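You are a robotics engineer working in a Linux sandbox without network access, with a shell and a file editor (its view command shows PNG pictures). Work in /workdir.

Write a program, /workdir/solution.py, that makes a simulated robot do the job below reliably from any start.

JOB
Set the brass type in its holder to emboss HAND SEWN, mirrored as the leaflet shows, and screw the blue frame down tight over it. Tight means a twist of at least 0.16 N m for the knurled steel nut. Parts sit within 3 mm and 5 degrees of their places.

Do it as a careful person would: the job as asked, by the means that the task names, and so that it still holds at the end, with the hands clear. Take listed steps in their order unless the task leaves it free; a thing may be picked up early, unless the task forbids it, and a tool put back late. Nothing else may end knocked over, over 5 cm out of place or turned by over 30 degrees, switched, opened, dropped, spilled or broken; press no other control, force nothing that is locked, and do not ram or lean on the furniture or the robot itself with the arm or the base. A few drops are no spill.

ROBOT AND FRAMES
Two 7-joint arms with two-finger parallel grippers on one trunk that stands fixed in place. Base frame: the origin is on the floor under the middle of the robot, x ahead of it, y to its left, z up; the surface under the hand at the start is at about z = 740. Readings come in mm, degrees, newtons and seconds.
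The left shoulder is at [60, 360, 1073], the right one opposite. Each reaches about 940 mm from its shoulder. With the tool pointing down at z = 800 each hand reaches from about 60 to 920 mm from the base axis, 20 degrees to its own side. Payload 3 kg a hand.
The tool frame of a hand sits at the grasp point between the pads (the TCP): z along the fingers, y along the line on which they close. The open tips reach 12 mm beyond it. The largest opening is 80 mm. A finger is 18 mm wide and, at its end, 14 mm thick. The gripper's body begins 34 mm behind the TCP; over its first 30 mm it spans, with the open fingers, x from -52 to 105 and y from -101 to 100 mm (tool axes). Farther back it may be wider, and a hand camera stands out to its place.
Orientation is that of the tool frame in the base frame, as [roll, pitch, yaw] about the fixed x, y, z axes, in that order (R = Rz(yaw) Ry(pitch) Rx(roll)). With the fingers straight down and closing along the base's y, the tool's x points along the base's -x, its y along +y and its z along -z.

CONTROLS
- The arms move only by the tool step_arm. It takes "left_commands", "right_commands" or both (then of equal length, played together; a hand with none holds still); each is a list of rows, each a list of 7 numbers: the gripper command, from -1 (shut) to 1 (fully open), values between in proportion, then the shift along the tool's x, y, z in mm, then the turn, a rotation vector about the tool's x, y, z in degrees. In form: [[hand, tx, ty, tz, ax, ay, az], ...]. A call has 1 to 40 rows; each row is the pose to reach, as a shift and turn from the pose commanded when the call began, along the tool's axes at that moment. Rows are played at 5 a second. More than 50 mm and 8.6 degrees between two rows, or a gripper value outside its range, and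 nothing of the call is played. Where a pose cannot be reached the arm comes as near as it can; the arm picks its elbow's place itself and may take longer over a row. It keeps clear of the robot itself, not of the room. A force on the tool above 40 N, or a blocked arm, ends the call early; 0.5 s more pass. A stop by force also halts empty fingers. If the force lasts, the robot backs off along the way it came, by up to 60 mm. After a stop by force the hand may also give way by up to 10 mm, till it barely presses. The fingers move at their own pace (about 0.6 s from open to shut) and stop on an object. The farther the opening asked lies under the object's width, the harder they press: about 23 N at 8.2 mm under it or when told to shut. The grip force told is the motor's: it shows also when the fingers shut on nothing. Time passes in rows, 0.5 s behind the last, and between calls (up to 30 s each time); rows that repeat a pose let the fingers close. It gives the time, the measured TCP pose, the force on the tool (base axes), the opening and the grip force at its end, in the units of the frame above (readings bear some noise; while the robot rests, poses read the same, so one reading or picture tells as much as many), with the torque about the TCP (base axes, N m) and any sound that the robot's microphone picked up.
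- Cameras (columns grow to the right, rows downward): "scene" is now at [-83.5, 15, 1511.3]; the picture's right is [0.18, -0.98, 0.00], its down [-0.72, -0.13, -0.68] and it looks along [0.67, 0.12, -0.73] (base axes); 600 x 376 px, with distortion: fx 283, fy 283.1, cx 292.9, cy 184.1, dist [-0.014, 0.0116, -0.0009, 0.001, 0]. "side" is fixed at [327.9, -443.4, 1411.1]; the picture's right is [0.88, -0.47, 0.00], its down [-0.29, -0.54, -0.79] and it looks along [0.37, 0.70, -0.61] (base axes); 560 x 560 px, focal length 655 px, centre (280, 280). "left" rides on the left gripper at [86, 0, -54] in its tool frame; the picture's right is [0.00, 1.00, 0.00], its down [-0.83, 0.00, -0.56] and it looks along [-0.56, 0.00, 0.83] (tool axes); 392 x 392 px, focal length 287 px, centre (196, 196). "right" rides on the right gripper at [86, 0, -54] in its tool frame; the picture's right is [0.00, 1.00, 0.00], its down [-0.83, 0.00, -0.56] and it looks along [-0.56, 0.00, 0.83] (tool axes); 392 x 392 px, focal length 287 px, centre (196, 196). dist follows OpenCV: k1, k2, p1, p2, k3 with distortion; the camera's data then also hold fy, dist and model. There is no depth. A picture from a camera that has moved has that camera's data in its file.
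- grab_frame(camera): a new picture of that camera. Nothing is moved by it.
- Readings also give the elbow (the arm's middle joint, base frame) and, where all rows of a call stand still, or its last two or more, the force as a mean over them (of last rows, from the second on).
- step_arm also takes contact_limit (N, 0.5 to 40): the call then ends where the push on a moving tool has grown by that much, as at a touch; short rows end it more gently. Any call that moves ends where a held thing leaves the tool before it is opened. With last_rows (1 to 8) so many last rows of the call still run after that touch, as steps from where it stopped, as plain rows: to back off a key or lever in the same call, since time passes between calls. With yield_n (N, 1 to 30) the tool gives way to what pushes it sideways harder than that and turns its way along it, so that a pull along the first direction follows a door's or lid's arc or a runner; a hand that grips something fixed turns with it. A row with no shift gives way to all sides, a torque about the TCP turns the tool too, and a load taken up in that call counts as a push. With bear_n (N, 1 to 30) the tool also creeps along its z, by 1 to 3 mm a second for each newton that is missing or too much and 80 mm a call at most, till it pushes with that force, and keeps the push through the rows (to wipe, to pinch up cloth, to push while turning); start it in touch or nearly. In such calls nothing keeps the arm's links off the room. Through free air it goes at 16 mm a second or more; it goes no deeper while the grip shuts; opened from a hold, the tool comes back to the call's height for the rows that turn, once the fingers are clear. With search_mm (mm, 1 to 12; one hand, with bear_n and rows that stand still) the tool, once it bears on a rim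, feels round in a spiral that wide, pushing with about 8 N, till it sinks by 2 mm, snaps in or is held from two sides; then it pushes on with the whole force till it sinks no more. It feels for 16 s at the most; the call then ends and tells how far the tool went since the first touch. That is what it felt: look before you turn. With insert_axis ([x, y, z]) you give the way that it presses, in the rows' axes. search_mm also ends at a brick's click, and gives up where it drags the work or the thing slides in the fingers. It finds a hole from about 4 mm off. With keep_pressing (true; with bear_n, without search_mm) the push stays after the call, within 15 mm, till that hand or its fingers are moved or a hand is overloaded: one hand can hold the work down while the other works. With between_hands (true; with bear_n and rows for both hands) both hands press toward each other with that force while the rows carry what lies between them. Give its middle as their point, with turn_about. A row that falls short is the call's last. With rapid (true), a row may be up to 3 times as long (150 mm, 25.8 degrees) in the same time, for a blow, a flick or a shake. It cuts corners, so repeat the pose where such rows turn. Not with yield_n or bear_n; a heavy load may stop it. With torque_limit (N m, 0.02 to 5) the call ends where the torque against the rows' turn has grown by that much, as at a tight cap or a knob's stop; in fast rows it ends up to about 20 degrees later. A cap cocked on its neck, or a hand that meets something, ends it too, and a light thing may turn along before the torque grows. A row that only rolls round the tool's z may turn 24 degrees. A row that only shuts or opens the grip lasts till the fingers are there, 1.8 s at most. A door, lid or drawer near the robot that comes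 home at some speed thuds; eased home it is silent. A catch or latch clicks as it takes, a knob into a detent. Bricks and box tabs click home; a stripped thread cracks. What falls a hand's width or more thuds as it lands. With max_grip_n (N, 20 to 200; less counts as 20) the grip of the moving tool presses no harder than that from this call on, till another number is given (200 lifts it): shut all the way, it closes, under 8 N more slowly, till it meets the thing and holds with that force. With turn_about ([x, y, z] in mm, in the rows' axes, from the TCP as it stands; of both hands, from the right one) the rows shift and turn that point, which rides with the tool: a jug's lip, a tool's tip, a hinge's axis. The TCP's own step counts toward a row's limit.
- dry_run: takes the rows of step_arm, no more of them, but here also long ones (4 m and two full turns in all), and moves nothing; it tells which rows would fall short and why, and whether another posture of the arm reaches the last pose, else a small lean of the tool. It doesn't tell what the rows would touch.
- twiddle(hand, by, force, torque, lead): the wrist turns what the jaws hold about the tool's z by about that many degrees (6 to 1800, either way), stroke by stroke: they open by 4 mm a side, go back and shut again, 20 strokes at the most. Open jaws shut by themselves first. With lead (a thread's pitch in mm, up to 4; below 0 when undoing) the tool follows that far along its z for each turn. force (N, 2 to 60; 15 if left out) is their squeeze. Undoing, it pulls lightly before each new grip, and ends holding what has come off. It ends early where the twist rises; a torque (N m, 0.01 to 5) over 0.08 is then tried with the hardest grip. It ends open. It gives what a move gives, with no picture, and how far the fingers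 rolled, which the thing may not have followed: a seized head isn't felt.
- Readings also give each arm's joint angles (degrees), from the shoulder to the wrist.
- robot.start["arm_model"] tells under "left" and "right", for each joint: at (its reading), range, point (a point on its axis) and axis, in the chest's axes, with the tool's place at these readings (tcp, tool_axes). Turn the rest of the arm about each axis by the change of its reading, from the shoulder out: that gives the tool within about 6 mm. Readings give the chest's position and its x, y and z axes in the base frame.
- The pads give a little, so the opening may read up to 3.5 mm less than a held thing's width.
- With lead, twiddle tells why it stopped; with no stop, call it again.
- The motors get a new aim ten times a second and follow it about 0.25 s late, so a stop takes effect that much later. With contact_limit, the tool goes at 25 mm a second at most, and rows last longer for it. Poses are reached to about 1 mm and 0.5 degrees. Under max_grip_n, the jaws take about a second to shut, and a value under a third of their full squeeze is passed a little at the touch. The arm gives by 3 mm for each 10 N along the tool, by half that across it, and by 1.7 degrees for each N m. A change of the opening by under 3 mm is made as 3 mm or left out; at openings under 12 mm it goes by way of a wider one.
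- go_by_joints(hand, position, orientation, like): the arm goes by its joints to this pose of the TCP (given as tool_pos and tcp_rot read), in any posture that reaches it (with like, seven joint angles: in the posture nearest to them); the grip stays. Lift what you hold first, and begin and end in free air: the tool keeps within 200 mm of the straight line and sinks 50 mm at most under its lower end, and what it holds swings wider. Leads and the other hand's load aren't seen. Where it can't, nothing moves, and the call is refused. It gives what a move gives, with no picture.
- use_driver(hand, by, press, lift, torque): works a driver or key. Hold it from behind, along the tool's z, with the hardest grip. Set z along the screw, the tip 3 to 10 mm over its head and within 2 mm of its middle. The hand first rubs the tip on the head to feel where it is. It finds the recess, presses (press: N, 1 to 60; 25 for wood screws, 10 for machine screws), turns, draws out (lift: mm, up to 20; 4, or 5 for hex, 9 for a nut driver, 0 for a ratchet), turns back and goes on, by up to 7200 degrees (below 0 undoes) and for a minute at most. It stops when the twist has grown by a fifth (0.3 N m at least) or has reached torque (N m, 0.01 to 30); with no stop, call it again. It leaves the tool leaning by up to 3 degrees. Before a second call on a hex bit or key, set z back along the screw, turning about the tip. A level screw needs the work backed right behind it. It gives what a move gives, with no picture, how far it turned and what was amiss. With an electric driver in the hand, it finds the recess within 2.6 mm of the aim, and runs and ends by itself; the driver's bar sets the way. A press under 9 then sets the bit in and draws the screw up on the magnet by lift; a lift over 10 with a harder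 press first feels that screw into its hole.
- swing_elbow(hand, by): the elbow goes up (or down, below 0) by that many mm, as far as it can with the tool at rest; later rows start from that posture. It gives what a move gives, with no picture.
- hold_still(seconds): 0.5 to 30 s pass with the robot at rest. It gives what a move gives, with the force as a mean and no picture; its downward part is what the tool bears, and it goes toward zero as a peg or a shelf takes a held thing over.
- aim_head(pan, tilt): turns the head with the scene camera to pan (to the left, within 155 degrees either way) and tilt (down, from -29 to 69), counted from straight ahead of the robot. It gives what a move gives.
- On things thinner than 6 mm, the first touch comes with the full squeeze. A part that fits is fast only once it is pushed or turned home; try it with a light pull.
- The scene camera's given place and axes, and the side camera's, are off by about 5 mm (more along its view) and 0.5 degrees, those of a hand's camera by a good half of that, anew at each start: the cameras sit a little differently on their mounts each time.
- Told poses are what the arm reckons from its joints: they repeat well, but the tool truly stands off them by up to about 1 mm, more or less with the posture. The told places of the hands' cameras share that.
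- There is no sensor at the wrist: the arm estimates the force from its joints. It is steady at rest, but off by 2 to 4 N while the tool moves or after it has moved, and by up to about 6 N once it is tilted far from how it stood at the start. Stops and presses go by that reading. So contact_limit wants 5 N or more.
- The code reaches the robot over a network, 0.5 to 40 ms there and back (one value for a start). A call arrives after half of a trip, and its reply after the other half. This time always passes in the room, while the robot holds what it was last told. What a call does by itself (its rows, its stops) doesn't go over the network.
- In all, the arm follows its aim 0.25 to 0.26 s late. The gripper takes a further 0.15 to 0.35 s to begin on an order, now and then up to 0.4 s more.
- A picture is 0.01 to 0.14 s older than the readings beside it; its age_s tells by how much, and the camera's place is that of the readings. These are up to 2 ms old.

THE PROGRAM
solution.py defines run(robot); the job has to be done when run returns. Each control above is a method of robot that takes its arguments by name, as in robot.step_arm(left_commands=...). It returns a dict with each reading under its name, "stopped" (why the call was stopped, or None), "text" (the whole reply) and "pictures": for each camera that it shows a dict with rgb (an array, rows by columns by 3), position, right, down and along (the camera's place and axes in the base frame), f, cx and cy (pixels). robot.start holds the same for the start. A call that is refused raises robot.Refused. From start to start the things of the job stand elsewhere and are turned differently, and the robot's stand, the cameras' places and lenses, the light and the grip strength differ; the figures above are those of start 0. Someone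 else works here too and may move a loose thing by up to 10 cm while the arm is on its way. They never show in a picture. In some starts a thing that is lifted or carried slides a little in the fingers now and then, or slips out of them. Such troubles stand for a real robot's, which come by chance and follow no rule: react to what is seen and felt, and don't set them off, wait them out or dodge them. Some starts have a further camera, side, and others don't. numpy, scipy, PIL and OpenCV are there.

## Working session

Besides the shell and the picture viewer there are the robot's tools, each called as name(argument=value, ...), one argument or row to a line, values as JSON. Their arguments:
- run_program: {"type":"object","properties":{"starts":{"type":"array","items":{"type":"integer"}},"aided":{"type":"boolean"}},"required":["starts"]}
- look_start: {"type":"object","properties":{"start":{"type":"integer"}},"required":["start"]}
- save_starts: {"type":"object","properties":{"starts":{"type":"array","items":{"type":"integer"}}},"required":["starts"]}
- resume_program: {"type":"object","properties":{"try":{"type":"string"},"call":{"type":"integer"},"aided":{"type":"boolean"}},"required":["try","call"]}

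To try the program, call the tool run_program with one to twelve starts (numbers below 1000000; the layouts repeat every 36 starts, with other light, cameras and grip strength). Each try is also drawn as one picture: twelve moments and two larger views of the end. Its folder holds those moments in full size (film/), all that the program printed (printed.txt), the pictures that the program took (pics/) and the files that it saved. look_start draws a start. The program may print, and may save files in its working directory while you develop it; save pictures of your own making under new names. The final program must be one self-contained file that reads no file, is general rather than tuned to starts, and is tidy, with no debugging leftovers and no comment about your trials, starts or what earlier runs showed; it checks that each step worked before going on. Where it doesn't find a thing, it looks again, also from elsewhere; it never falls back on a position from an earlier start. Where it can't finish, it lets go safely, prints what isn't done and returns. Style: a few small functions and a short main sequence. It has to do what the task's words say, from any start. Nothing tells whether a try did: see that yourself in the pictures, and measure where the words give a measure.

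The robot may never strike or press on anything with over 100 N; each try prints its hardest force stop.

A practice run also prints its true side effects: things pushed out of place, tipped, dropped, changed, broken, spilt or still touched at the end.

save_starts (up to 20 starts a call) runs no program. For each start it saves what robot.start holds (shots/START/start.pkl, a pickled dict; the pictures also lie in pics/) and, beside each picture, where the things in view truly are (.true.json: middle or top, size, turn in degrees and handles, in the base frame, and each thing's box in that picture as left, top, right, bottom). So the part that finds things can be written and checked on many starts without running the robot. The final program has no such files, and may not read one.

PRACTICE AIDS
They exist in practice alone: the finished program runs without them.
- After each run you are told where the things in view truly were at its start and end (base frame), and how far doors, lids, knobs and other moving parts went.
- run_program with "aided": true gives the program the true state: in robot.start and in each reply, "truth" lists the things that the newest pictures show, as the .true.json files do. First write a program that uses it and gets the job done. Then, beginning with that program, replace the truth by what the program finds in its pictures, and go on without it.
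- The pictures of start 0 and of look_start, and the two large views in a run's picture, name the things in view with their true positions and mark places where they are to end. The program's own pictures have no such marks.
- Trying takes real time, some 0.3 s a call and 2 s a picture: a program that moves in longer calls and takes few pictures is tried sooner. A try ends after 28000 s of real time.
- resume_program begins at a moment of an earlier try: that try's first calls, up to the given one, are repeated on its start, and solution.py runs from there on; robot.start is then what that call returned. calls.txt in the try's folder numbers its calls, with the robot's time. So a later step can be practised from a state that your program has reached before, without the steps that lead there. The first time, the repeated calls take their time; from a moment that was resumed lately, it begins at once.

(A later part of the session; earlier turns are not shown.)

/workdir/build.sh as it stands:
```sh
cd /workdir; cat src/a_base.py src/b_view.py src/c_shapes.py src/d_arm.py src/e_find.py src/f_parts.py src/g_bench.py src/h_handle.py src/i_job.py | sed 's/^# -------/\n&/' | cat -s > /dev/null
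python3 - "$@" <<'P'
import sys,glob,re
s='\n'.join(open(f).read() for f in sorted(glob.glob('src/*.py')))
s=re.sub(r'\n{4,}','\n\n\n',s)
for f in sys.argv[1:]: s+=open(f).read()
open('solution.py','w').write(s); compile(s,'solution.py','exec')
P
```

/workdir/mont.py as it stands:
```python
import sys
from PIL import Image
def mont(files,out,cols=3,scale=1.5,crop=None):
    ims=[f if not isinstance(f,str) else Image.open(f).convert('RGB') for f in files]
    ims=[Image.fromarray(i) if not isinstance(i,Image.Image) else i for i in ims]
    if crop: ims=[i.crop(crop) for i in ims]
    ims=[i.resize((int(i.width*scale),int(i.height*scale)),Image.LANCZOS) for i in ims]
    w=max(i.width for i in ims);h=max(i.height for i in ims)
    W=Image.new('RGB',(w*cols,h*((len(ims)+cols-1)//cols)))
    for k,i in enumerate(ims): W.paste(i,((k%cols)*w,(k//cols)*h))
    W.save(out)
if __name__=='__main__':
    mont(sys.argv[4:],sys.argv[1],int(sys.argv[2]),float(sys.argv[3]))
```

```bash
cd /workdir && cat src/f_parts.py src/h_handle.py
```

```text
# The width of each sign's block, and its outlines as it prints, in tenths of a mm.
SIGNS = {
    "diamond": (14.0, "0,66 48,0 0,-66 -48,0"),
    "blank": (12.0, ""),
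    "A": (19.1, "19,78 75,-78 42,-78 28,-39 -28,-39 -42,-78 -75,-78 -19,78; 0,46 -18,-12 18,-12"),
    "B": (18.0, "-69,78 20,78 56,60 60,28 42,4 64,-14 70,-40 54,-68 24,-78 -69,-78; "
                "34,-22 16,-10 -34,-10 -34,-51 22,-51 34,-40; 26,42 12,52 -34,52 -34,16 12,16 25,25"),
    "D": (17.7, "-69,78 5,78 47,60 69,15 67,-26 52,-55 16,-78 -69,-78; -35,50 7,50 33,25 33,-22 7,-51 -35,-51"),
    "E": (15.6, "-63,78 57,78 57,51 -28,51 -28,15 51,15 51,-12 -28,-12 -28,-50 63,-50 63,-78 -63,-78"),
    "H": (17.2, "-66,78 -33,78 -33,16 33,16 33,78 66,78 66,-78 33,-78 33,-13 -33,-13 -33,-78 -66,-78"),
    "M": (20.0, "-79,78 -32,78 0,-30 32,78 79,78 79,-78 48,-78 48,30 12,-78 -12,-78 -48,30 -48,-78 -79,-78"),
    "N": (16.4, "66,78 66,-78 26,-78 -35,35 -35,-78 -66,-78 -66,78 -26,78 35,-35 35,78"),
    "S": (16.0, "34,74 52,61 60,47 59,39 32,34 18,50 -4,54 -20,50 -28,36 -25,28 -14,20 40,7 55,-3 66,-27 61,-54 46,-69 "
                "19,-78 -25,-77 -44,-70 -61,-55 -66,-35 -36,-31 -17,-51 10,-53 30,-43 32,-30 17,-17 -32,-5 -51,7 -61,28 "
                "-56,55 -43,69 -22,77 3,79"),
    "T": (15.2, "-67,78 67,78 67,50 17,50 17,-78 -17,-78 -17,50 -67,50"),
    "W": (25.0, "105,78 66,-78 26,-78 0,35 -26,-78 -66,-78 -105,78 -72,78 -46,-36 -18,78 18,78 46,-36 72,78"),
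}
UNREAD = "unread"
BLOCKS = {sign: block_shape(width, 26 if sign == "blank" else 29) for sign, (width, _) in SIGNS.items()}
FACE = grid(np.arange(-14, 14.1, 0.25), np.arange(-11, 11.1, 0.25), [32]).reshape(113, 89, 3)


def draw_sign(width, outlines):
    """The mirrored sign as FACE samples it."""
    half = int(width * 2 - 3)
    picture = np.zeros(((2 * half + 1) * 5, 75 * 5), np.uint8)
    corners = [np.int32([corner.split(",") for corner in outline.split()]) for outline in outlines.split(";")]
    cv2.fillPoly(picture, [np.int32(c[:, ::-1] * [2, -2] + [187, half * 5 + 2]) for c in corners], 255)
    return cv2.GaussianBlur(np.float32(cv2.resize(picture, None, fx=0.2, fy=0.2, interpolation=cv2.INTER_AREA)), (0, 0), 1.2)


GLYPHS = {sign: draw_sign(*data) for sign, data in SIGNS.items() if sign != "blank"}


def read_sign(pose, views):
    """How well the best sign matches the block's face, that sign, and the pose turned to suit it."""
    facing = np.array([unit(v.camera[:3, 3] - apply(pose, [0, 0, 30])) @ pose[:3, 2] for v in views])
    weights = np.clip(facing - 0.35, 0, 1) ** 2
    readings = [(0.0, UNREAD, pose)]
    for turned in (pose, pose @ turn(z=180)) if weights.any() else ():
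        faces = [v.sample(v.tone[..., 0], apply(turned, FACE)) for v in views]
        for sign, glyph in GLYPHS.items():
            edge = (len(FACE) - len(glyph)) // 2 - 7
            matches = [cv2.matchTemplate(face[edge:len(FACE) - edge], glyph, cv2.TM_CCOEFF_NORMED).max() for face in faces]
            readings.append((np.average(matches, weights=weights), sign, turned))
    return best_of(readings)


def meet(views, points):
    """Where the lines from the cameras through a point each come closest."""
    rays = [unit(point - view.camera[:3, 3]) for view, point in zip(views, points)]
    across = [1.001 * np.eye(3) - np.outer(ray, ray) for ray in rays]
    return np.linalg.solve(sum(across), sum(a @ point for a, point in zip(across, points)))


def cover_best(shape, pose, views, scores):
    """Shifts a shape to where its outline covers the most of a score in each view. Returns that sum and the pose."""
    middle, total, places = apply(pose, shape.middle), 0, []
    for view, score in zip(views, scores):
        scale = view.focus / apply(inv(view.camera), middle)[2]
        half, play, pixel = int(28 * scale), int(8 * scale), view.project(middle)
        outline = np.zeros((2 * half + 1, 2 * half + 1), np.float32)
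        for body in shape.bodies:
            paint(outline, view.project(apply(pose, body)) - pixel + half, 1)
        window = cv2.getRectSubPix(score, (2 * (half + play) + 1,) * 2, tuple(pixel))
        _, best, _, offset = cv2.minMaxLoc(cv2.matchTemplate(window, outline, cv2.TM_CCORR))
        places.append(middle + view.camera[:3, :2] @ np.subtract(offset, play) / scale)
        total += best / scale ** 2
    return total, shift(*meet(views, places) - middle) @ pose


RESTS = np.array([(0, 0, 1), (0, 0, -1), (1, 0, 0), (-1, 0, 0), (0, 0.985, -0.174), (0, -0.985, -0.174)])


def lay_down(shape, pose):
    """The pose in which a part comes to rest on its nearest side, on the table or on a tray."""
    up = pose[:3, :3] @ RESTS[np.argmax(RESTS @ pose[2, :3])]
    middle = shift(*apply(pose, shape.middle))
    pose = middle @ turn(*unit(np.cross(up, [0, 0, 1])) * np.degrees(np.arccos(min(up[2], 1)))) @ inv(middle) @ pose
    lowest = apply(pose, shape.corners)[:, 2].min() - TABLE - 0.3
    return shift(z=(TRAY if lowest > TRAY / 2 else 0) - lowest) @ pose


def fit_part(name, pose, views):
    """Fits a block or nut, flat on its support unless leaning suits clearly better. Returns its match, name and pose."""
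    shape = NUT if name == "nut" else BLOCKS[name]
    pose, met = fit(shape, pose, views, (5, 5, 5, 6, 6, 10), shift(*apply(pose, shape.middle)), (6, 5, 4, 3, 2, 2))
    flat, met_flat = fit(shape, lay_down(shape, pose), views, (5, 5, 0.15, 0.01, 0.01, 10), reaches=(4, 3, 2, 2))
    if tilt(pose @ inv(flat)) < 4 and gap(pose, flat) < 4:
        met_flat = max(met, met_flat)
    return best_of([(met, name, pose), (met_flat + 0.06, name, flat)])


def brass_middle(spot, views):
    """The middle of the brass that all views show near a spot."""
    points = grid(*[np.arange(-24, 25, 3)] * 2, np.arange(2, 46, 3))
    for _ in range(3):
        near = points + [*spot[:2], TABLE]
        brass = np.prod([v.sample(v.brass, near[None])[0] for v in views], 0) * (np.hypot(*points[:, :2].T) < 24)
        if brass.sum() < 60:
            return None
        spot = brass @ near / brass.sum()
    return spot


def find_block(spot, views):
    """The type block near a spot, standing, leaning or lying; None if there is none."""
    middle = brass_middle(spot, views)
    if middle is None:
        return None
    scores = [np.float32(2.0 * v.brass + v.dark - 1) * v.free for v in views]
    attitudes = [(turn(x=0), 180), (turn(x=180), 180)] + [(t, 360) for t in (turn(y=90), turn(x=100), turn(x=25), turn(y=25))]
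    poses = [shift(*middle) @ turn(z=yaw) @ attitude @ shift(z=-14) for attitude, span in attitudes for yaw in range(0, span, 18)]
    guesses = [best_of((*cover_best(BLOCKS[s], pose, views, scores), s) for s in ("blank", "E", "A", "W")) for pose in poses]
    fits = [fit_part(sign, pose, views) for _, pose, sign in ranked(guesses)[:14]]
    fits = [best_of(fit_part(s, pose, views) for s in ("blank", "diamond", "S", "D", "M", "W")) for *_, pose in ranked(fits)[:3]]
    fits += [(met + 0.15, sign, pose) for match, sign, turned in (read_sign(pose, views) for *_, pose in fits)
             if match > 0.7 and tilt(turned) < 50 for met, _, pose in [fit_part(sign, turned, views)]]
    met, sign, pose = best_of(fits)
    match, read, turned = read_sign(pose, views)
    if met < 0.5:
        return None
    if match > 0.7 and tilt(pose) < 50:
        return Thing(read, BLOCKS[read], turned)
    return Thing("blank" if sign == "blank" and tilt(pose) < 50 else UNREAD, BLOCKS[sign], pose)


def nut_marks(view, points):
    """How much darker each point is than a ring of steel round it."""
    steel = np.where(cv2.dilate(np.uint8(view.grey), np.ones((3, 3))) * view.free > 0, view.light, 0)
    ring = np.min([view.sample(steel, points + offset) for offset in circle(6, 0, count=8)[1:]], 0)
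    return (ring - view.sample(np.where(view.free > 0, view.light, 9), points)) * (ring > np.log(75))


def find_nut(spot, views):
    """The nut near a spot, flat or leaning; None if there is none."""
    points = grid(*[np.arange(-22, 22.1, 0.5)] * 2, [15]).reshape(89, 89, 3) + [*spot[:2], TABLE]
    marks = [cv2.GaussianBlur(np.maximum(nut_marks(v, points), 0), (0, 0), 2) for v in views]
    holes = [points[np.unravel_index(mark.argmax(), mark.shape)] for mark in marks]
    hole = meet(views, holes)
    attitudes = [turn()] + [turn(z=yaw) @ turn(x=35) for yaw in range(0, 360, 30)]
    met, _, pose = best_of(fit_part("nut", shift(*hole) @ attitude @ shift(z=-11), views) for attitude in attitudes)
    return Thing("nut", NUT, pose) if met > 0.5 else None


def find_spots(views):
    """Places at which the views show brass, and places at which they show something like a nut."""
    brass = cv2.GaussianBlur(np.nan_to_num(chart(views, "brass", 16)), (0, 0), 7 / CELL)
    steel = np.max([nut_marks(view, MAP + [0, 0, 13]) for view in views], 0)
    return [("block", spot) for spot in peaks(brass, 0.3, 28)] + [("nut", spot) for spot in peaks(steel, 0.25, 20)]

# ---------------------------------------------------------------- taking things up and setting them down

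# How a block may be set down: upright, on an edge of its foot from which it rights itself, or on one of its sides.
ATTITUDES = [turn(), turn(x=20), turn(x=-20), turn(y=90), turn(y=-90), turn(x=100), turn(x=-100)]
BLOCK_GRIP, NUT_GRIP = 25.0, 13.6       # height of the TCP over a part's sole
HELD = (1, 0.3, 0.1, 0.4, 0.5, 0.3)     # the spread of a held thing's pose, in the tool's axes
SLID = (4, 0.3, 2, 0.4, 6, 0.3)         # the same, if it has slid between the fingers


@dataclass
class Grasp:
    arm: Arm
    tool: np.ndarray
    opening: float
    grip: np.ndarray                    # the tool's pose in the thing's frame


def workable(tool, roll=0.6):
    """Whether the hand points down enough, with its camera not too low."""
    return abs(tool[2, 1]) < roll and -0.66 < tool[2, 0] < 0.88 and tool[2, 2] < -0.45


def grasp_at(arm, heights, pose, grip, opening, slack):
    """The grasp with this grip, lifted by up to slack to clear what is about; None if there is none."""
    tool = pose @ grip
    if not arm.reaches(tool):
        return None
    lift = max(0, 1.2 - min(clearance(heights, tool @ shift(z=back), opening) for back in (0, -16)))
    tool = shift(z=lift) @ tool
    return Grasp(arm, tool, opening, inv(pose) @ tool) if lift <= slack else None


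def square_grips(part, pose):
    """Grips on two opposite sides of a part, each with a cost and an attitude in which it can set the part down."""
    nut = part.name == "nut"
    for spin, lean in product(range(0, 360, 30 if nut else 90), range(-180, 180, 5)):
        grip = shift(z=NUT_GRIP if nut else BLOCK_GRIP) @ turn(z=spin) @ turn(y=lean) @ DOWN
        if workable(pose @ grip):
            for attitude in ATTITUDES[:1] if nut else ATTITUDES:
                if workable(attitude @ grip, 0.1):
                    yield tilt(attitude) + 10 * (spin % 180 > 0 and not nut), grip, attitude


def loose_grips(part, pose):
    """Grips from any side, which do for carrying a part as it lies; each with a cost and that attitude."""
    x, y, _ = apply(pose, part.shape.middle)
    top, attitude = apply(pose, part.shape.corners)[:, 2].max(), at([0, 0, 0], pose)
    for yaw, lean in product(range(0, 360, 10), range(-40, 61, 10)):
        grip = inv(pose) @ shift(x, y, top - 5) @ turn(z=yaw) @ shift(x=lean / 8) @ turn(y=lean) @ DOWN
        yield 150 + 3 * np.degrees(np.arccos(abs(grip[:3, 1]).max() - 1e-9)), grip, attitude


def ways_to_move(bench, part, pose, heights):
    """Grasps on a part that lies at pose, each with the attitude in which it can be set down; the best first."""
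    top = apply(pose, part.shape.corners)[:, 2].max()
    ways = [(4 * play - cost - tilt(pose @ grip @ DOWN) / 2, play, grip, attitude)
            for cost, grip, attitude in [*square_grips(part, pose), *loose_grips(part, pose)] for play in (9, 4)]
    for (_, play, grip, attitude), arm in product(ranked(ways), bench.arms):
        span = 2 * abs(apply(inv(grip), part.shape.corners)[:, 1]).max()
        tip = apply(pose @ grip, [[9, 0, 12], [-9, 0, 12]])[:, 2].min()
        grasp = grasp_at(arm, heights, pose, grip, span + play, top - 7 - tip)
        if grasp:
            yield grasp, attitude


def free_places(bench, heights):
    """Points on the bare table with room around them, before both arms; the best first."""
    bare = bench.bare * (cv2.resize(heights, MAP.shape[1::-1], interpolation=cv2.INTER_AREA) == 0)
    room = np.minimum(cv2.distanceTransform(np.uint8(bare), cv2.DIST_L2, 5) * CELL, 110)
    worth = np.where(room > 45, room - np.linalg.norm(MAP[..., :2] - [450, 60], axis=2) / 3, -999)
    return peaks(np.float32(worth), -60, 50)[:6]


def resting_places(bench, part, attitude, heights):
    """Poses in which to leave a part in this attitude, so that the left hand can go on with it."""
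    low = apply(attitude, part.shape.corners)[:, 2].min() - part.shape.corners[:, 2].min()
    centred = at(-apply(attitude, part.shape.middle) * [1, 1, 0] - [0, 0, low], attitude)
    upright = tilt(attitude) < 50
    for place in free_places(bench, heights):
        if upright:
            best = heading(bench.holder.pose[:, 0]) - heading(attitude[:, 0])
        else:
            best = bench.left.easy_yaw(place) - 70 - heading(attitude[:, 2])
        for yaw in sorted(range(-150, 181, 30), key=abs)[:12 if upright else 5]:
            pose = shift(*place) @ turn(z=best + yaw) @ centred
            if upright or any(tilt(then) < tilt(attitude) - 45 for _, then in islice(ways_to_move(bench, part, pose, heights), 1)):
                yield pose


def take(bench, thing, grasp):
    """Takes a thing up, after a last look at where it is."""
    arm, approach = grasp.arm, inv(thing.pose) @ grasp.tool
    arm.opening = grasp.opening
    bench.travel(arm, shift(z=50) @ grasp.tool)
    pose, met = fit(thing.shape, thing.pose, [arm.look()], FLAT, reaches=(7, 5, 4, 3, 2))
    if met < 0.4 or gap(pose, thing.pose) > 6:
        raise Lost(thing, f"the {thing.name} is no longer where it was")
    thing.pose = pose
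    tool = pose @ approach
    if arm.play(arm.path(arm.aim, tool @ shift(z=-16), 12) + arm.path(tool @ shift(z=-16), tool, 6) + [tool] * 2, contact_limit=12):
        raise Lost(thing, f"the fingers met something on their way to the {thing.name}")
    arm.set_fingers(SHUT)
    if not 8 < arm.width < grasp.opening - 2:
        raise Lost(thing, f"the fingers did not shut on the {thing.name}")
    x, _, z, _ = inv(tool) @ arm.pose[:, 3]
    arm.load, arm.grip = thing, grasp.grip @ shift(x, 0, z)
    bench.loose = [part for part in bench.loose if part is not thing]


def check_grip(arm, view):
    """Measures how the load sits in the fingers now. Returns the share of its edges that are met."""
    def fitted(spread, x=0, z=0, lean=0):
        start = view.tool @ shift(x, 0, z) @ turn(y=lean) @ inv(arm.grip)
        return fit(arm.load.shape, start, [view], spread, view.tool, (8, 6, 4, 3, 2))

    pose, met = fitted(HELD)
    starts = [(0, 0, 0)] if met > 0.55 else grid([-3, 0, 3], [0, 4, 8], [-20, 0, 20])
    met, pose = best_of([(met + 0.08, pose)] + [fitted(SLID, *start)[::-1] for start in starts])
    arm.grip = inv(pose) @ view.tool
    return met


def let_go(bench, arm, opening):
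    arm.load = None
    arm.set_fingers(opening)
    bench.travel(arm, shift(z=45) @ arm.aim)


def set_down(bench, arm, pose):
    """Sets the load on the table at pose, and looks how it came to rest."""
    part = arm.load
    bench.travel(arm, shift(z=12) @ pose @ arm.grip)
    arm.move(shift(z=-3) @ pose @ arm.grip, 1.5, contact_limit=7)
    let_go(bench, arm, arm.width + 12)
    inspect(bench, "nut" if part.name == "nut" else "block", apply(pose, part.shape.middle) * [1, 1, 0] + [0, 0, TABLE])


def find_place(bench, grasp, poses, heights, visits):
    """The first of the poses at which the arm can let go of what it holds, after these visits."""
    for pose in poses:
        there = grasp_at(grasp.arm, heights, pose, grasp.grip, grasp.opening, 3 if tilt(pose) < 30 else 10)
        if there and bench.can_visit(grasp.arm, visits + [there.tool]):
            return there.tool @ inv(grasp.grip)
    return None


def put_aside(bench, arm):
    """Stands the load on a free place of the table."""
    heights = bench.heights(arm.load)
    grasp = Grasp(arm, arm.pose, arm.width + 12, arm.grip)
    pose = find_place(bench, grasp, resting_places(bench, arm.load, turn(), heights), heights, [])
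    if pose is None:
        raise Missing(f"there is no room for the {arm.load.name}")
    set_down(bench, arm, pose)


def restage(bench, part):
    """Moves a part to where the left hand can take it better, standing it up if that can be done."""
    heights, places = bench.heights(part), {}
    for grasp, attitude in ways_to_move(bench, part, part.pose, heights):
        if not bench.can_visit(grasp.arm, [grasp.tool]):
            continue
        if id(attitude) not in places:
            places[id(attitude)] = list(islice(resting_places(bench, part, attitude, heights), 24 if tilt(attitude) < 50 else 8))
        pose = find_place(bench, grasp, places[id(attitude)], heights, [grasp.tool])
        if pose is not None:
            take(bench, part, grasp)
            return set_down(bench, grasp.arm, pose)
    raise Missing(f"the {part.name} cannot be grasped where it lies")


def fetch(bench, name, choices):
    """Gets a part into the left hand. choices(part) lists the grips that will do, each with the pose it is to go to."""
    for _ in range(6):
        parts = find_parts(bench, name)
        for part in (part for part in parts if part.name == name):
            heights = bench.heights(part)
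            for play, (grip, goal) in product((10, 6), choices(part)):
                grasp = workable(part.pose @ grip) and grasp_at(bench.left, heights, part.pose, grip, 21 + play, 2)
                if grasp and clearance(bench.ground, goal @ grip, 30) > 0 and bench.can_visit(bench.left, [grasp.tool, goal @ grip]):
                    take(bench, part, grasp)
                    return goal
        restage(bench, parts[0])
    raise Trouble(f"the {name} did not come to hand")
```

```bash
cd /workdir && cat src/i_job.py hooks.py ed.py sm.py mkres.py
```

```text
# ---------------------------------------------------------------- the job

def sight_holder(bench, view):
    """Measures where the holder's long edges run in a picture. Its ends show too little to go by."""
    pose = bench.holder.pose
    others = [(t.shape, t.pose) for t in bench.things()[1:]] + [(view.arm.load.shape, view.tool @ inv(view.arm.grip))]
    fits = [fit(HOLDER, pose, [view], (0.01, 2, 0.01, 0.01, 0.01, yaw), pose, (6, 4, 3, 2), others) for yaw in (0.01, 1)]
    pose, met = fits[0] if fits[0][1] > fits[1][1] - 0.06 else fits[1]
    if met < 0.3:
        raise Lost(bench.holder, "the holder is no longer where it was")
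    bench.holder.pose = pose


def sight_stud(bench, view, side):
    """Measures where a stud stands out of the frame, and moves the holder's place to suit."""
    foot = apply(bench.holder.pose, [side * STUD, 0, DECK + 5])
    start = shift(*foot) @ turn(z=heading(view.camera[:3, 3] - foot))
    met, pose = best_of(fit(STUD_END, start @ shift(x, y), [view], (3, 3, 0.01, 0.01, 0.01, 0.01), reaches=(4, 3, 2))[::-1]
                        for x, y in grid([-2, 0, 2], [-2, 0, 2]))
    if met < 0.5:
        raise Lost(bench.holder, "the holder is no longer where it was")
    bench.holder.pose = pose @ inv(start) @ bench.holder.pose


def hover(bench, place, above):
    """Brings the load near a place on the holder, and measures how it is held. Returns the picture."""
    arm = bench.left
    bench.travel(arm, bench.holder.pose @ shift(*above) @ place @ arm.grip)
    view = arm.look()
    if check_grip(arm, view) < 0.3:
        raise Trouble(f"the {arm.load.name} sits badly in the fingers")
    return view


def offset(bench, place):
    """Where the load is from a place on the holder, along the holder's axes."""
    arm = bench.left
    return (inv(bench.holder.pose) @ arm.pose @ inv(arm.grip) - place)[:3, 3]


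def lower(bench, place, start, tries, step, force=9):
    """Lowers the load from start above a place on the holder till it sits, with these sideways tries."""
    arm = bench.left
    for x, y in tries:
        goal = bench.holder.pose @ shift(x, y) @ place @ arm.grip
        arm.move(shift(z=start) @ goal)
        arm.move(shift(z=-1) @ goal, step, contact_limit=force)
        if offset(bench, place)[2] < 1.6:
            return
        arm.move(shift(z=start - offset(bench, place)[2]) @ arm.aim)
    raise Trouble(f"the {arm.load.name} does not go down")


def check_seat(bench, thing, place):
    """Looks whether a thing sits in its place on the holder, and notes it there."""
    view = bench.left.look()
    goal, others = bench.holder.pose @ place, [(t.shape, t.pose) for t in bench.things()]
    thing.pose, met = fit(thing.shape, goal, [view], (2, 1, 2, 2, 2, 2), blocked=others)
    if met < 0.3 or gap(thing.pose, goal) > 2.8 or tilt(thing.pose) > 5:
        raise Lost(thing, f"the {thing.name} does not sit in its place")
    bench.fitted.append((thing, place))


def set_block(bench, index):
    """Sets a block in the channel, close against the one before it."""
    arm, sign = bench.left, ROW[index]
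    width = SIGNS[sign][0]
    slot = shift(sum(SIGNS[s][0] for s in ROW[:index]) + (width - CHANNEL) / 2, 0, FLOOR)
    aside = np.clip(10.5 - width / 2, 0, 3.5) if index else 0

    def choices(_):
        places = [slot @ turn(z=spin) for spin in ((0, 180) if sign in SYMMETRIC else (0,))]
        tools = [slot @ shift(aside, 0, BLOCK_GRIP) @ turn(z=spin) @ DOWN for spin in (0, 180)]
        tools.sort(key=lambda tool: abs(arm.yaw(bench.holder.pose @ tool) - arm.easy_yaw(bench.holder.middle)))
        return [(inv(place) @ tool, bench.holder.pose @ place) for tool in tools for place in places]

    goal = fetch(bench, sign, choices)
    place = inv(bench.holder.pose) @ goal
    sight_holder(bench, hover(bench, place, (0, 0, 45)))
    last = index == len(ROW) - 1
    room = 0.6 if last else 3
    lower(bench, place, 36, [(room + x, y) for x, y in ((0, 0), (1, 0), (0, 1), (0, -1), (-1, 0))], 5)
    if not last:
        arm.move(bench.holder.pose @ shift(-1.2, 0, 0.2) @ place @ arm.grip, 1.2)
        arm.move(bench.holder.pose @ place @ arm.grip)
    block = arm.load
    let_go(bench, arm, 30)
    check_seat(bench, block, place)
    bench.needed.remove(sign)


def set_frame(bench):
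    """Lays the frame over the type and onto the studs."""
    arm, frame = bench.left, bench.frame
    heights = bench.heights(frame)
    place = shift(z=DECK) @ turn(z=0 if frame.pose[:3, 0] @ bench.holder.pose[:3, 0] > 0 else 180)
    grips = [turn(z=spin) @ shift(-14, 0, 12.4) @ DOWN for spin in (0, 180)]
    grips.sort(key=lambda grip: abs(arm.yaw(frame.pose @ grip) - arm.easy_yaw(frame.middle)))
    grasps = [grasp_at(arm, heights, frame.pose, grip, opening, 1.5) for opening in (56, 50) for grip in grips]
    grasps = [grasp for grasp in grasps if grasp and bench.can_visit(arm, [grasp.tool, bench.holder.pose @ place @ grasp.grip])]
    if not grasps:
        raise Missing("the frame cannot be grasped where it lies")
    take(bench, frame, grasps[0])
    bench.frame = None
    sight_holder(bench, hover(bench, place, (0, 60 * np.sign(apply(inv(bench.holder.pose), frame.middle)[1]), 50)))
    arm.move(bench.holder.pose @ shift(z=45) @ place @ arm.grip)
    lower(bench, place, 26, [(0, 0), (0, 1), (0, -1), (1, 0), (-1, 0), (1, 1), (-1, -1), (1, -1), (-1, 1)], 3)
    let_go(bench, arm, 54)
    check_seat(bench, frame, place)


def start_nut(bench, place):
    """Feels for the tip of a stud with the held nut, till that sinks onto the thread."""
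    arm = bench.left
    sight_stud(bench, hover(bench, place, (0, 0, 24)), np.sign(place[0, 3]))
    tries = np.r_[grid([0, -1.3, 1.3], [0], [0]), grid([-0.7, 0.7], [-1.2, 1.2], [0]), grid([-2.6, 2.6], [0], [0])]
    if tilt(arm.grip @ DOWN) < 6:
        lower(bench, place, 6.5, (tries @ (place @ arm.grip)[:3, :3].T)[:, :2], 1, 6)
        check_grip(arm, arm.look())
    if tilt(arm.grip @ DOWN) > 6:
        raise Trouble("the nut sits aslant in the fingers")


def rolled(start, axis, angle, step, sink=0.0):
    """Poses that turn the tool clockwise about the upright through the point axis, as it sinks."""
    count = int(abs(angle) / step + 0.99)
    shares = np.arange(1, count + 1) / max(count, 1)
    return [shift(*axis) @ shift(z=-sink * k) @ turn(z=-angle * k) @ inv(shift(*axis)) @ start for k in shares]


def twist(arm, point, yaw, angle, step):
    """Grips the nut afresh with the hand at a point and heading, turns it and lets go.

    Returns the twist at the end of the turn: what the wrist's reading falls by as the fingers open.
    """
    start = shift(*point) @ turn(z=arm.yaw(arm.aim)) @ DOWN
    arm.play(arm.path(arm.aim, start) + rolled(start, point, arm.yaw(start) - yaw, 22))
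    arm.set_fingers(SHUT)
    if arm.width < 17:
        raise Trouble("the nut came off its stud")
    arm.play(rolled(arm.aim, point, angle, step, PITCH * angle / 360))
    held = arm.torque[2]
    arm.set_fingers(29)
    return held - arm.torque[2]


def run_down(bench, place):
    """Screws the started nut down, till several short twists have each met the twist asked for."""
    arm = bench.left
    x, y, top = (bench.holder.pose @ place)[:3, 3]
    seat, wound = TABLE + DECK + 5, arm.yaw(arm.aim)
    arm.play(rolled(arm.aim, (arm.pose @ inv(arm.grip))[:3, 3], 160, 8), bear_n=4)
    arm.load = None
    arm.set_fingers(29)
    for height in np.arange(top - 0.5, seat - 0.3, -PITCH * STROKE / 360):
        twist(arm, [x, y, height + NUT_GRIP], wound, STROKE, 19)
    point, twists = [x, y, seat + NUT_GRIP - 0.3], []
    for _ in range(6):
        twist(arm, point, wound, STROKE, 19)
        twists += [twist(arm, point, wound - STROKE + 7.5 * k, 10, 2) for k in range(8)]
        if sum(value > TIGHT for value in twists) >= 3:
            return
    raise Missing("the nut does not get tight")


def screw_nut(bench, side):
    """Starts a nut on one of the studs, runs it down onto the frame and tightens it."""
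    arm = bench.left
    stud = apply(bench.holder.pose, [side * STUD, 0, STUD_TOP - 3])
    wound = arm.easy_yaw(stud) + STROKE / 2

    def choices(nut):
        grips = [(spin, shift(z=NUT_GRIP) @ turn(z=spin) @ DOWN) for spin in range(0, 360, 15)]
        grips.sort(key=lambda g: abs(arm.yaw(nut.pose @ g[1]) - arm.easy_yaw(nut.middle)) + 400 * abs((nut.pose @ g[1])[2, 1]))
        return [(grip, shift(*stud) @ turn(z=wound - spin)) for spin, grip in grips]

    place = inv(bench.holder.pose) @ fetch(bench, "nut", choices)
    nut = arm.load
    start_nut(bench, place)
    run_down(bench, place)
    let_go(bench, arm, 32)
    check_seat(bench, nut, shift(side * STUD, 0, DECK + 5))
    bench.needed.remove("nut")


def empty_hands(bench):
    """Sets down what the hands hold and lifts them clear. Returns the things that have dropped, each with where."""
    dropped = []
    for arm in bench.arms:
        if arm.load and arm.width < 6:
            dropped.append((arm.load, arm.pose[:3, 3]))
        elif arm.load:
            put_aside(bench, arm)
        if gap(arm.pose, arm.rest) > 30:
            let_go(bench, arm, max(arm.opening, arm.width + 8))
    return dropped


def recover(bench, trouble):
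    """Empties the hands, and looks for what has gone astray."""
    astray = [(trouble.thing, trouble.thing.middle)] if isinstance(trouble, Lost) else []
    for thing, point in empty_hands(bench) + astray:
        bench.loose = [part for part in bench.loose if part is not thing]
        if thing.name == "holder":
            find_holder_again(bench)
        elif thing.name == "frame":
            bench.frame = find_frame(look_at(bench, point, 2.4))
        else:
            search_near(bench, point)


def find_holder_again(bench):
    """Finds the holder near its old place; with the frame on it, by that frame."""
    views = look_at(bench, bench.holder.middle, 2.4)
    if not any(part.name == "frame" for part, _ in bench.fitted):
        bench.holder.pose = find_holder(views).pose
        return
    pose = find_frame(views, DECK).pose @ shift(z=-DECK)
    bench.holder.pose = pose @ turn(z=0 if pose[:3, 0] @ bench.holder.pose[:3, 0] > 0 else 180)


def persist(bench, step, *arguments):
    """Does a step, and after a mishap sets things right and does it again."""
    mishap = None
    for _ in range(6):
        try:
            if mishap:
                recover(bench, mishap)
            return step(bench, *arguments)
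        except Trouble as trouble:
            print("Trying again:", trouble)
            mishap = trouble
    raise Missing("it went wrong time and again")


def run(robot):
    bench = Bench(robot)
    steps = [("the survey of the bench", survey)]
    steps += [(f"block {k + 1} ({sign})", set_block, k) for k, sign in enumerate(ROW)]
    steps += [("the frame", set_frame), ("the first nut", screw_nut, -1), ("the second nut", screw_nut, 1)]
    try:
        while steps:
            persist(bench, *steps[0][1:])
            steps.pop(0)
    except (Trouble, Missing, robot.Refused) as trouble:
        print(f"Stopped, as {trouble}. Not done:", ", ".join(step[0] for step in steps))
        with suppress(Trouble, Missing, robot.Refused):
            empty_hands(bench)
    for arm in bench.arms:
        with suppress(Trouble, robot.Refused):
            bench.travel(arm, arm.rest)




# ======== development hooks
import pickle as _pk, time as _time, traceback as _tb, builtins as _bi
np.set_printoptions(precision=1, suppress=True, linewidth=200)
_LOG = open('log.txt', 'w'); _PICS = []; _S = dict(t=0, n=0, truth=[], depth=0)
def _log(*a): _bi.print('%6.1f #%d' % (_S['t'], _S['n']), ' ' * _S['depth'], *a, file=_LOG, flush=True)
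def print(*a): _bi.print(*a); _log('PRINT', *a)
def _fmt(x):
    if isinstance(x, np.ndarray) and x.shape == (4, 4): return '<%s y%.1f t%.1f>' % (x[:3, 3] - [0, 0, TABLE * (x[2, 3] > 500)], heading(x[:, 0]), tilt(x))
    if isinstance(x, Thing): return x.name + _fmt(x.pose)
    if isinstance(x, Grasp): return 'G(%s %s o%.0f)' % (x.arm.name, _fmt(x.tool), x.opening)
    if isinstance(x, (Arm,)): return x.name
    if isinstance(x, (Bench, View, Shape)) or callable(x): return ''
    if isinstance(x, (list, tuple)): return '(' + ' '.join(_fmt(y) for y in x[:4]) + ')'
    if isinstance(x, float): return '%.2f' % x
    if isinstance(x, np.ndarray) and x.ndim > 1: return ''
    return str(x)
class _Robot:
    def __init__(s, r): s._r = r; s.start = r.start; s.Refused = r.Refused
    def __getattr__(s, k):
        def f(**kw):
            try: r = getattr(s._r, k)(**kw)
            except s.Refused as e: _log('REFUSED', k, e); raise
            finally: _S['n'] += 1
            _S['t'] = r.get('time', _S['t']); _S['r'] = r if 'left_tool_pos' in r else _S.get('r')
            if k == 'grab_frame': _S['pic'] = r['pictures'][kw['camera']]; _S['truth'] = r.get('truth', [])
            if k == 'dry_run' and 'fall short' in r['text']: _log('dry:', r['text'].split('(')[-1][:110] if 0 else r['text'][r['text'].find('('):][:130].replace('\n', ' '))
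            if k == 'step_arm':
                h = 'left' if 'left_commands' in kw else 'right'; o = {a: b for a, b in kw.items() if 'commands' not in a}
                _log('.', h[0], len(kw[h + '_commands']), o or '', np.array(r[h + '_tool_pos']), 'F', np.array(r[h + '_contact_force']), 'Tz', r[h + '_torque'][2], 'w', r[h + '_gripper_width'], r[h + '_grasp_force'], 'j', np.round(r[h + '_joint angles']).astype(int), (r['stopped'] or '')[:130], r.get('sound', ''))
            return r
        return f
def _wrap(name, result=True):
    f = globals()[name]
    def g(*a, **k):
        _log(name, *[_fmt(x) for x in a]); _S['depth'] += 1
        try: r = f(*a, **k)
        finally: _S['depth'] -= 1
        if r is not None and result: _log(name, '->', _fmt(r))
        return r
    globals()[name] = g
for _n in 'survey inspect find_block find_nut search_near restage take set_down check_grip hover lower check_seat set_block set_frame screw_nut start_nut recover find_holder find_frame find_leaflet twist put_aside'.split(): _wrap(_n)
_fit = fit
def fit(shape, pose, views, spread, *a, **k):
    r = _fit(shape, pose, views, spread, *a, **k)
    if len(views) == 1 and _PICS:
        near = [t for t in _S['truth'] if np.linalg.norm(np.array(t['centre']) - apply(r[0], shape.middle)) < 12]
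        _log('  fit', _fmt(r[0]), 'met %.2f' % r[1], 'moved', (inv(pose) @ r[0])[:3, 3], rotvec(inv(pose) @ r[0]), [(t['name'][:8], t['centre'], t['yaw'], t['tilt']) for t in near])
        _PICS[-1]['fits'].append((shape.points, r[0]))
    return r
import zlib as _zl, base64 as _b64
_RESUME = None; _persist = persist; _STEP = [0]
def _shape_name(s):
    return next(k for k, v in {**BLOCKS, 'HOLDER': HOLDER, 'FRAME': FRAME, 'NUT': NUT, 'LEAFLET': LEAFLET}.items() if v is s)
def _pack(x):
    if isinstance(x, Thing): return dict(_thing=(x.name, _shape_name(x.shape), x.pose))
    if isinstance(x, (list, tuple)): return type(x)(_pack(y) for y in x)
    return x
def _unpack(x):
    if isinstance(x, dict): n, s, p = x['_thing']; return Thing(n, BLOCKS.get(s) or globals()[s], p)
    if isinstance(x, (list, tuple)): return type(x)(_unpack(y) for y in x)
    return x
def persist(bench, *a):
    k = _STEP[0]; _STEP[0] += 1
    if _RESUME:
        st = _pk.loads(_zl.decompress(_b64.b64decode(_RESUME)))
        if k < st['step']: return
        if k == st['step']:
            _S['n'] = st['n']; vars(bench).update({a: _unpack(b) for a, b in st['bench'].items()})
            for arm, d in zip(bench.arms, st['arms']): vars(arm).update(d)
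    st = dict(step=k, n=_S['n'], bench={a: _pack(b) for a, b in vars(bench).items() if a not in ('left', 'right', 'arms')},
              arms=[{a: b for a, b in vars(arm).items() if a not in ('robot', 'load')} for arm in bench.arms])
    open('state%d.z' % k, 'wb').write(_zl.compress(_pk.dumps(st)))
    return _persist(bench, *a)
_look = Arm.look
def _lk(self):
    v = _look(self); _PICS.append(dict(_S['pic'], tcp=self.pose, w=self.width, arm=self.name, lens=self.lens, truth=_S['truth'], fits=[], t=_S['t'], n=_S['n'])); _log('pic', len(_PICS) - 1, *[(t['centre'], t['yaw'], t['tilt']) for t in _S['truth'] if 'nut' in t['name'] and np.linalg.norm(np.array(t['centre']) - self.pose[:3, 3]) < 20]); return v
Arm.look = _lk
_run = run
def run(robot):
    t0 = _time.process_time()
    try: _run(_Robot(robot))
    except Exception: _log(_tb.format_exc()); _bi.print(_tb.format_exc()[-700:])
    _bi.print('t', _S['t'], 'calls', _S['n'], 'pics', len(_PICS), 'cpu', round(_time.process_time() - t0))
    for p in _PICS: p['rgb'] = cv2.imencode('.png', p['rgb'])[1]
    _pk.dump(_PICS, open('pics.pkl', 'wb'))
def sub(f,a,b):
    f='/workdir/src/'+f if not f.startswith('/') else f
    s=open(f).read(); assert s.count(a)==1,(f,a,s.count(a)); open(f,'w').write(s.replace(a,b))
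def fn(f,name,new):
    """replace a top-level function"""
    import re
    f='/workdir/src/'+f; s=open(f).read()
    m=re.search(r'^def %s\(.*?(?=^\S|\Z)'%name,s,re.S|re.M); assert m,name
    open(f,'w').write(s[:m.start()]+(new.strip('\n')+'\n\n\n' if new else '')+s[m.end():])
"""summary of dev runs"""
import sys,re
for d in sys.argv[1:]:
    L=open(d+'/log.txt').read().split('\n')
    tw=[float(l.split()[-1]) for l in L if 'twist ->' in l]
    cnt=lambda s:sum(s in l for l in L)
    print('==',d,'t',[l for l in L if l.strip()][-1].split()[0],'restage',cnt(' restage  '),'dry',cnt('dry:'),'40N',cnt('passed its limit'),'twists',len(tw),'last8',tw[-8:])
    for l in L:
        if re.search('PRINT|REFUSED|Error|passed its limit|left the|thud|blocked',l): print('   ',re.sub(r' j \[.*?\]','',l)[:210])
import sys,base64,zlib,pickle,subprocess
z=open(f'{sys.argv[1]}/state{sys.argv[2]}.z','rb').read()
open('/tmp/res.py','w').write('\n_RESUME=%r\n'%base64.b64encode(z))
subprocess.run(['bash','build.sh','hooks.py','/tmp/res.py',*sys.argv[3:]])
print('call',pickle.loads(zlib.decompress(z))['n'])
```

```bash
cd /workdir && cat t9.py t10.py t11.py dv.py build.sh; ls runs | tail -30
```

```text
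from dv import *
import zlib,re
for d in sys.argv[1:]:
    st=pickle.loads(zlib.decompress(open(d+'/state1.z','rb').read())); H=st['bench']['holder']['_thing'][2]; F=st['bench']['frame']['_thing'][2]
    P=pickle.load(open(d+'/pics.pkl','rb')); T=[t for p in P[:11] for t in p['truth']]
    h=[t for t in T if 'holder' in t['name']][0]; f=[t for t in T if 'clamp frame' in t['name']][0]
    L=open(d+'/log.txt').read()
    g=lambda n:re.search(n+r' -> \w+<\[(.*?)\] y(\S+)',L).groups()
    print(d[-8:],'H',(apply(H,[0,47.3,0])[:2]-h['centre'][:2]).round(1),'%.1f'%wrap(heading(H[:,0])-h['yaw']),'F',(F[:2,3]-f['centre'][:2]).round(1),'%.1f'%((heading(F[:,0])-f['yaw']+90)%180-90),
      'L',st['arms'][0]['lens'][:3,3].round(1),rotvec(st['arms'][0]['lens']).round(2),'R',st['arms'][1]['lens'][:3,3].round(1),rotvec(st['arms'][1]['lens']).round(2))
from dv import *
import zlib
def survey_views(d,n=11):
    P=pickle.load(open(d+'/pics.pkl','rb')); arms={k:A(k) for k in('left','right')}; V=[]
    for p in P[:n]:
        p['rgb']=cv2.imdecode(p['rgb'],1); a=arms[p['arm']]; a.pose=p['tcp']; a.width=p['w']; v=View(p,a); v.rgb=p['rgb']; v.p=p; V.append(v)
    return V,[arms['left'],arms['right']]
if __name__=='__main__':
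  ims=[]
  for s,ks in ((117,(4,7,9)),(130,(8,9,10))):
    d=f'runs/020_start{s}'; V,arms=survey_views(d)
    st=pickle.loads(zlib.decompress(open(d+'/state1.z','rb').read())); H=st['bench']['holder']['_thing'][2]; F=st['bench']['frame']['_thing'][2]
    for a,x in zip(arms,st['arms']): a.lens=x['lens']
    for k in ks: ims.append(overlay(V[k],[(HOLDER,H),(FRAME,F)],K=2,size=None))
  mont(ims,'m.png',3,0.8)
from t10 import *
H2=Shape(HOLDER.bodies,[rectangle(287, 50, DECK), rectangle(186.6, 29.6, DECK),rectangle(184.5,27.6,FLOOR)],4)
def margin(shape,pose,V):
    r=ranked(fit(shape, pose@shift(x,y), V, FLAT, reaches=(7, 5, 3, 2))[::-1] for x,y in grid([-5,5],np.arange(-16,17,4)))
    o=[m for m,p in r if gap(p,r[0][1])>3]
    return r[0][1],'%.2f/%.2f'%(r[0][0],o[0])
for d in sys.argv[1:]:
    V,arms=survey_views(d); t0=time.time()
    T=[t for v in V for t in v.p['truth']]
    h=[t for t in T if 'holder' in t['name']][0]; f=[t for t in T if 'clamp frame' in t['name']][0]
    F=find_frame(V[:8]); calibrate(arms,[F],V)
    H=find_holder(V); e=lambda p:(apply(p,[0,47.3,0])[:2]-h['centre'][:2]).round(1)
    p0=find_patch(chart(V, "grey", DECK), box(287, 50, -1, 1), box(315, 100, -1, 1), 0); p0=p0 if p0[:3,0]@H.pose[:3,0]>0 else p0@turn(z=180)
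    p1,m1=margin(HOLDER,p0,V); p2,m2=margin(H2,p0,V)
    print(d[-3:],e(p0),'H',e(p1),m1,e(p2),m2,'F',(F.pose[:2,3]-f['centre'][:2]).round(1),
      'L',arms[0].lens[:3,3].round(1),'R',arms[1].lens[:3,3].round(1),flush=True)
"""offline helpers"""
import pickle,glob,time,os,sys
from types import SimpleNamespace as NS
from mont import mont
for f in ['a_base','b_view','c_shapes','e_find','f_parts']:
    if os.path.exists(f'/workdir/src/{f}.py'): exec(compile(open(f'/workdir/src/{f}.py').read(),f'src/{f}.py','exec'))
np.set_printoptions(precision=2,suppress=True,linewidth=170)
class A:
    def __init__(s,n): s.name=n; s.lens=np.eye(4); s.balance=None
def load(f):
    P,T=pickle.load(open(f,'rb')); arms={n:A(n) for n in('left','right')}; V=[]
    for p in P:
        a=arms[p['arm']]; a.pose=p['tcp']; a.width=p['w']; v=View(p,a); v.tag=p['tag']; v.rgb=p['rgb']; V.append(v)
    return V,T,arms
def classes(v):
    im=np.zeros(v.free.shape+(3,),np.uint8)
    for m,c in((v.table,(0,90,0)),(v.grey,(170,170,170)),(v.blue,(0,0,255)),(v.wood,(200,0,0)),(v.brass,(255,230,0)),(v.dark,(90,0,90))): im[m]=c
    im[v.free==0]//=3
    return im
def overlay(v,items,K=4,size=100,centre=None,reach=2):
    im=cv2.resize(v.rgb,None,fx=K,fy=K,interpolation=cv2.INTER_CUBIC)
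    for shape,pose in items:
        pts,_,off,st=find_edges(shape,pose,v,reach)
        for u,o,s in zip(v.project(pts),off,st): cv2.circle(im,tuple(int(a) for a in (u+.5)*K),1+(K>4),(0,255,255) if s*np.exp(-o*o)>.4 else (255,0,0),-1)
    if size is None: return im
    c=v.project(apply(items[0][1],[0,0,12]) if centre is None else centre); c=np.clip(c,size/2,392-size/2).astype(int)
    return im[(c[1]-size//2)*K:(c[1]+size//2)*K,(c[0]-size//2)*K:(c[0]+size//2)*K]
RUNS=sorted(glob.glob('/workdir/runs/01[2-4]_start*/data.pkl'))
def loadrun(d):
    P=pickle.load(open(d+'/pics.pkl','rb')); arms={n:A(n) for n in('left','right')}; V=[]
    for p in P:
        p['rgb']=cv2.imdecode(p['rgb'],1)
        a=arms[p['arm']]; b=A(a.name); b.balance=a.balance; b.pose=p['tcp']; b.width=p['w']; b.lens=P[-1]['lens'] if P[-1]['arm']==p['arm'] else p['lens']
        v=View(p,b); a.balance=b.balance; v.rgb=p['rgb']; v.p=p; V.append(v)
    return V
def showfits(v,K=4,size=None,centre=None):
    im=cv2.resize(v.rgb,None,fx=K,fy=K,interpolation=cv2.INTER_CUBIC)
    for pts,pose in v.p['fits']:
        for u in v.project(apply(pose,pts)): cv2.circle(im,tuple(int(a) for a in (u+.5)*K),1,(255,0,0),-1)
    if size is None: return im
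    c=v.project(np.array(centre,float)); c=np.clip(c,size/2,392-size/2).astype(int)
    return im[(c[1]-size//2)*K:(c[1]+size//2)*K,(c[0]-size//2)*K:(c[0]+size//2)*K]
cd /workdir; cat src/a_base.py src/b_view.py src/c_shapes.py src/d_arm.py src/e_find.py src/f_parts.py src/g_bench.py src/h_handle.py src/i_job.py | sed 's/^# -------/\n&/' | cat -s > /dev/null
python3 - "$@" <<'P'
import sys,glob,re
s='\n'.join(open(f).read() for f in sorted(glob.glob('src/*.py')))
s=re.sub(r'\n{4,}','\n\n\n',s)
for f in sys.argv[1:]: s+=open(f).read()
open('solution.py','w').write(s); compile(s,'solution.py','exec')
P
012_start45
012_start53
012_start56
012_start58
012_start66
012_start69
013_start37
014_start37
015_start37
016_start37
017_start37
018_start37
019_start101
019_start72
019_start76
019_start77
019_start84
019_start92
020_start108
020_start112
020_start113
020_start114
020_start117
020_start125
020_start128
020_start129
020_start130
020_start134
020_start138
020_start141
```

```bash
cd /workdir && python3 sm.py runs/020_start129 runs/020_start141 runs/020_start108 | cut -c1-200; export OMP_NUM_THREADS=1 OPENBLAS_NUM_THREADS=1; python3 t9.py runs/020_start129 runs/020_start141 runs/020_start108 runs/020_start128 runs/020_start138
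```

```text
== runs/020_start129 t 1019.6 restage 4 dry 1 40N 1 twists 40 last8 [0.11, 0.31, 0.32, 0.25, 0.09, 0.23, 0.37, 0.53]
     385.9 #265  PRINT Trying again: the N does not go down
     655.5 #424    . l 10  [611.1 329.  780.2] F [-1.5  0.4  0.4] Tz 0.12 w 29.0 0.0 stopped in row 10 (left hand): the force on the tool passed its limit at 40 N (the readings are from after the stop
     908.2 #576  PRINT Trying again: the nut does not sit in its place
     930.6 #594     . l 19  [640.6  74.5 836.1] F [-2.8 -0.9 -2.3] Tz 0.06 w 0.0 34.2 stopped in row 7 (left hand): the held thing left the tool; the commanded pose is now the measured one 
     930.6 #594  PRINT Trying again: the nut slipped out of the fingers
     951.0 #612     . l 19  [643.3  75.1 836.4] F [-1.2  1.4 -1.1] Tz 0.22 w 0.0 32.8 stopped in row 7 (left hand): the held thing left the tool; the commanded pose is now the measured one 
     951.0 #612  PRINT Trying again: the nut slipped out of the fingers
     972.0 #630     . l 19  [646.4  75.5 836.5] F [-2.1  0.2 -2.9] Tz 0.15 w 0.0 34.8 stopped in row 7 (left hand): the held thing left the tool; the commanded pose is now the measured one 
     972.0 #630  PRINT Trying again: the nut slipped out of the fingers
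     992.1 #648     . l 19  [650.8  74.3 836.4] F [-2.2 -0.1 -0.8] Tz 0.15 w 0.0 34.8 stopped in row 6 (left hand): the held thing left the tool; the commanded pose is now the measured one 
     992.1 #648  PRINT Trying again: the nut slipped out of the fingers
    1011.7 #666     . l 16  [654.   74.1 836.8] F [-2.4 -0.4 -0.3] Tz 0.19 w 0.0 34.4 stopped in row 5 (left hand): the held thing left the tool; the commanded pose is now the measured one 
    1011.7 #666  PRINT Trying again: the nut slipped out of the fingers
    1011.7 #666  PRINT Stopped, as it went wrong time and again. Not done: the second nut
== runs/020_start141 t 1169.3 restage 2 dry 0 40N 3 twists 41 last8 [0.31, 0.04, 0.11, 0.19, 0.3, 0.22, 0.07, 0.12]
     136.9 #117   . l 2  [452.9  93.2 775.5] F [ 1.1 -0.1  0.1] Tz 0.03 w 30.6 0.1 stopped in row 2 (left hand): the force on the tool passed its limit at 43 N (the readings are from after the stop); 
     400.2 #285  PRINT Trying again: the diamond does not go down
     639.3 #424    . l 2  [446.2  51.4 780.4] F [2.1 0.4 0. ] Tz 0.0 w 28.6 0.0 stopped in row 2 (left hand): the force on the tool passed its limit at 40 N (the readings are from after the stop); the
     816.5 #529    . l 2  [467.  307.3 780.5] F [-2.5  0.  -1. ] Tz 0.08 w 21.0 29.8 stopped in row 1 (left hand): the force on the tool passed its limit at 40 N (the readings are from after the stop)
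     822.3 #534  PRINT Trying again: the nut does not sit in its place
     887.4 #582     . l 18  [467.  307.7 836.9] F [ 0.2 -1.  -1.7] Tz 0.04 w 0.0 22.9 stopped in row 4 (left hand): the held thing left the tool; the commanded pose is now the measured one 
     887.4 #582  PRINT Trying again: the nut slipped out of the fingers
     954.6 #630     . l 18  [464.1 311.  835.9] F [ 0.2  0.9 -1.3] Tz 0.11 w 0.0 23.1 stopped in row 4 (left hand): the held thing left the tool; the commanded pose is now the measured one 
     954.6 #630  PRINT Trying again: the nut slipped out of the fingers
    1025.5 #683     . l 18  [460.4 311.3 835.7] F [ 0.   1.1 -1.9] Tz 0.31 w 0.0 23.4 stopped in row 4 (left hand): the held thing left the tool; the commanded pose is now the measured one 
    1025.5 #683  PRINT Trying again: the nut slipped out of the fingers
    1092.4 #731     . l 18  [461.9 314.1 836.6] F [ 0.9 -0.2 -2.2] Tz 0.14 w 0.0 23.2 stopped in row 4 (left hand): the held thing left the tool; the commanded pose is now the measured one 
    1092.4 #731  PRINT Trying again: the nut slipped out of the fingers
    1162.5 #785     . l 18  [457.8 315.8 836.2] F [ 1.4 -0.2 -1.1] Tz 0.19 w 0.0 23.0 stopped in row 4 (left hand): the held thing left the tool; the commanded pose is now the measured one 
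    1162.5 #785  PRINT Trying again: the nut slipped out of the fingers
    1162.5 #785  PRINT Stopped, as it went wrong time and again. Not done: the second nut
== runs/020_start108 t 813.1 restage 2 dry 0 40N 0 twists 20 last8 [0.33, 0.46, -0.03, 0.12, 0.21, 0.32, 0.3, 0.08]
     285.0 #203     . r 21  [ 678.8 -115.8  835.8] F [ 1.4 -1.5 -1.5] Tz 0.0 w 0.0 33.9 stopped in row 3 (right hand): the held thing left the tool; the commanded pose is now the measured one 
     285.0 #203  PRINT Trying again: the D slipped out of the fingers
     311.8 #225  PRINT Trying again: the D is no longer where it was
     347.5 #254    . l 21  [ 614.  -126.9  836.3] F [-1.7  2.4  0. ] Tz -0.11 w 0.0 31.2 stopped in row 4 (left hand): the held thing left the tool; the commanded pose is now the measured one 
     347.5 #254  PRINT Trying again: the D slipped out of the fingers
     412.2 #296  PRINT Trying again: the D does not go down
     805.1 #553  PRINT Stopped, as no nut was found. Not done: the second nut
start129 H [-0.5  0.3] -0.3 F [-0.1 -0.1] 0.1 L [-2.7  0.1 -0.9] [-0.33 -0.11  0.02] R [-1.4 -1.9  1.8] [-0.13 -0.12  0.04]
start141 H [-0.7  0.5] 0.4 F [-0.2  0.9] 0.0 L [-0.6 -0.9  0.5] [0.04 0.14 0.03] R [-0.7  1.8  0.6] [0.09 0.04 0.04]
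start108 H [ 0.3 -2. ] 0.0 F [ 0.1 -1.7] 0.0 L [1.5 1.  3.9] [ 0.23 -0.24  0.03] R [-1.1 -2.5 -0.2] [ 0.29  0.18 -0.09]
start128 H [ 0.5 -0.5] 0.5 F [ 0.1 -0.3] 0.1 L [-0.  -0.4 -5.7] [-0.01  0.2   0.04] R [-1.1  1.  -2.5] [-0.11 -0.04  0.14]
start138 H [ 0.  -0.4] 0.3 F [-0.2 -1. ] 0.1 L [-1.2 -0.1  1.4] [-0.08  0.45 -0.37] R [ 1.3 -0.8 -1.4] [ 0.1  -0.24 -0.1 ]
```

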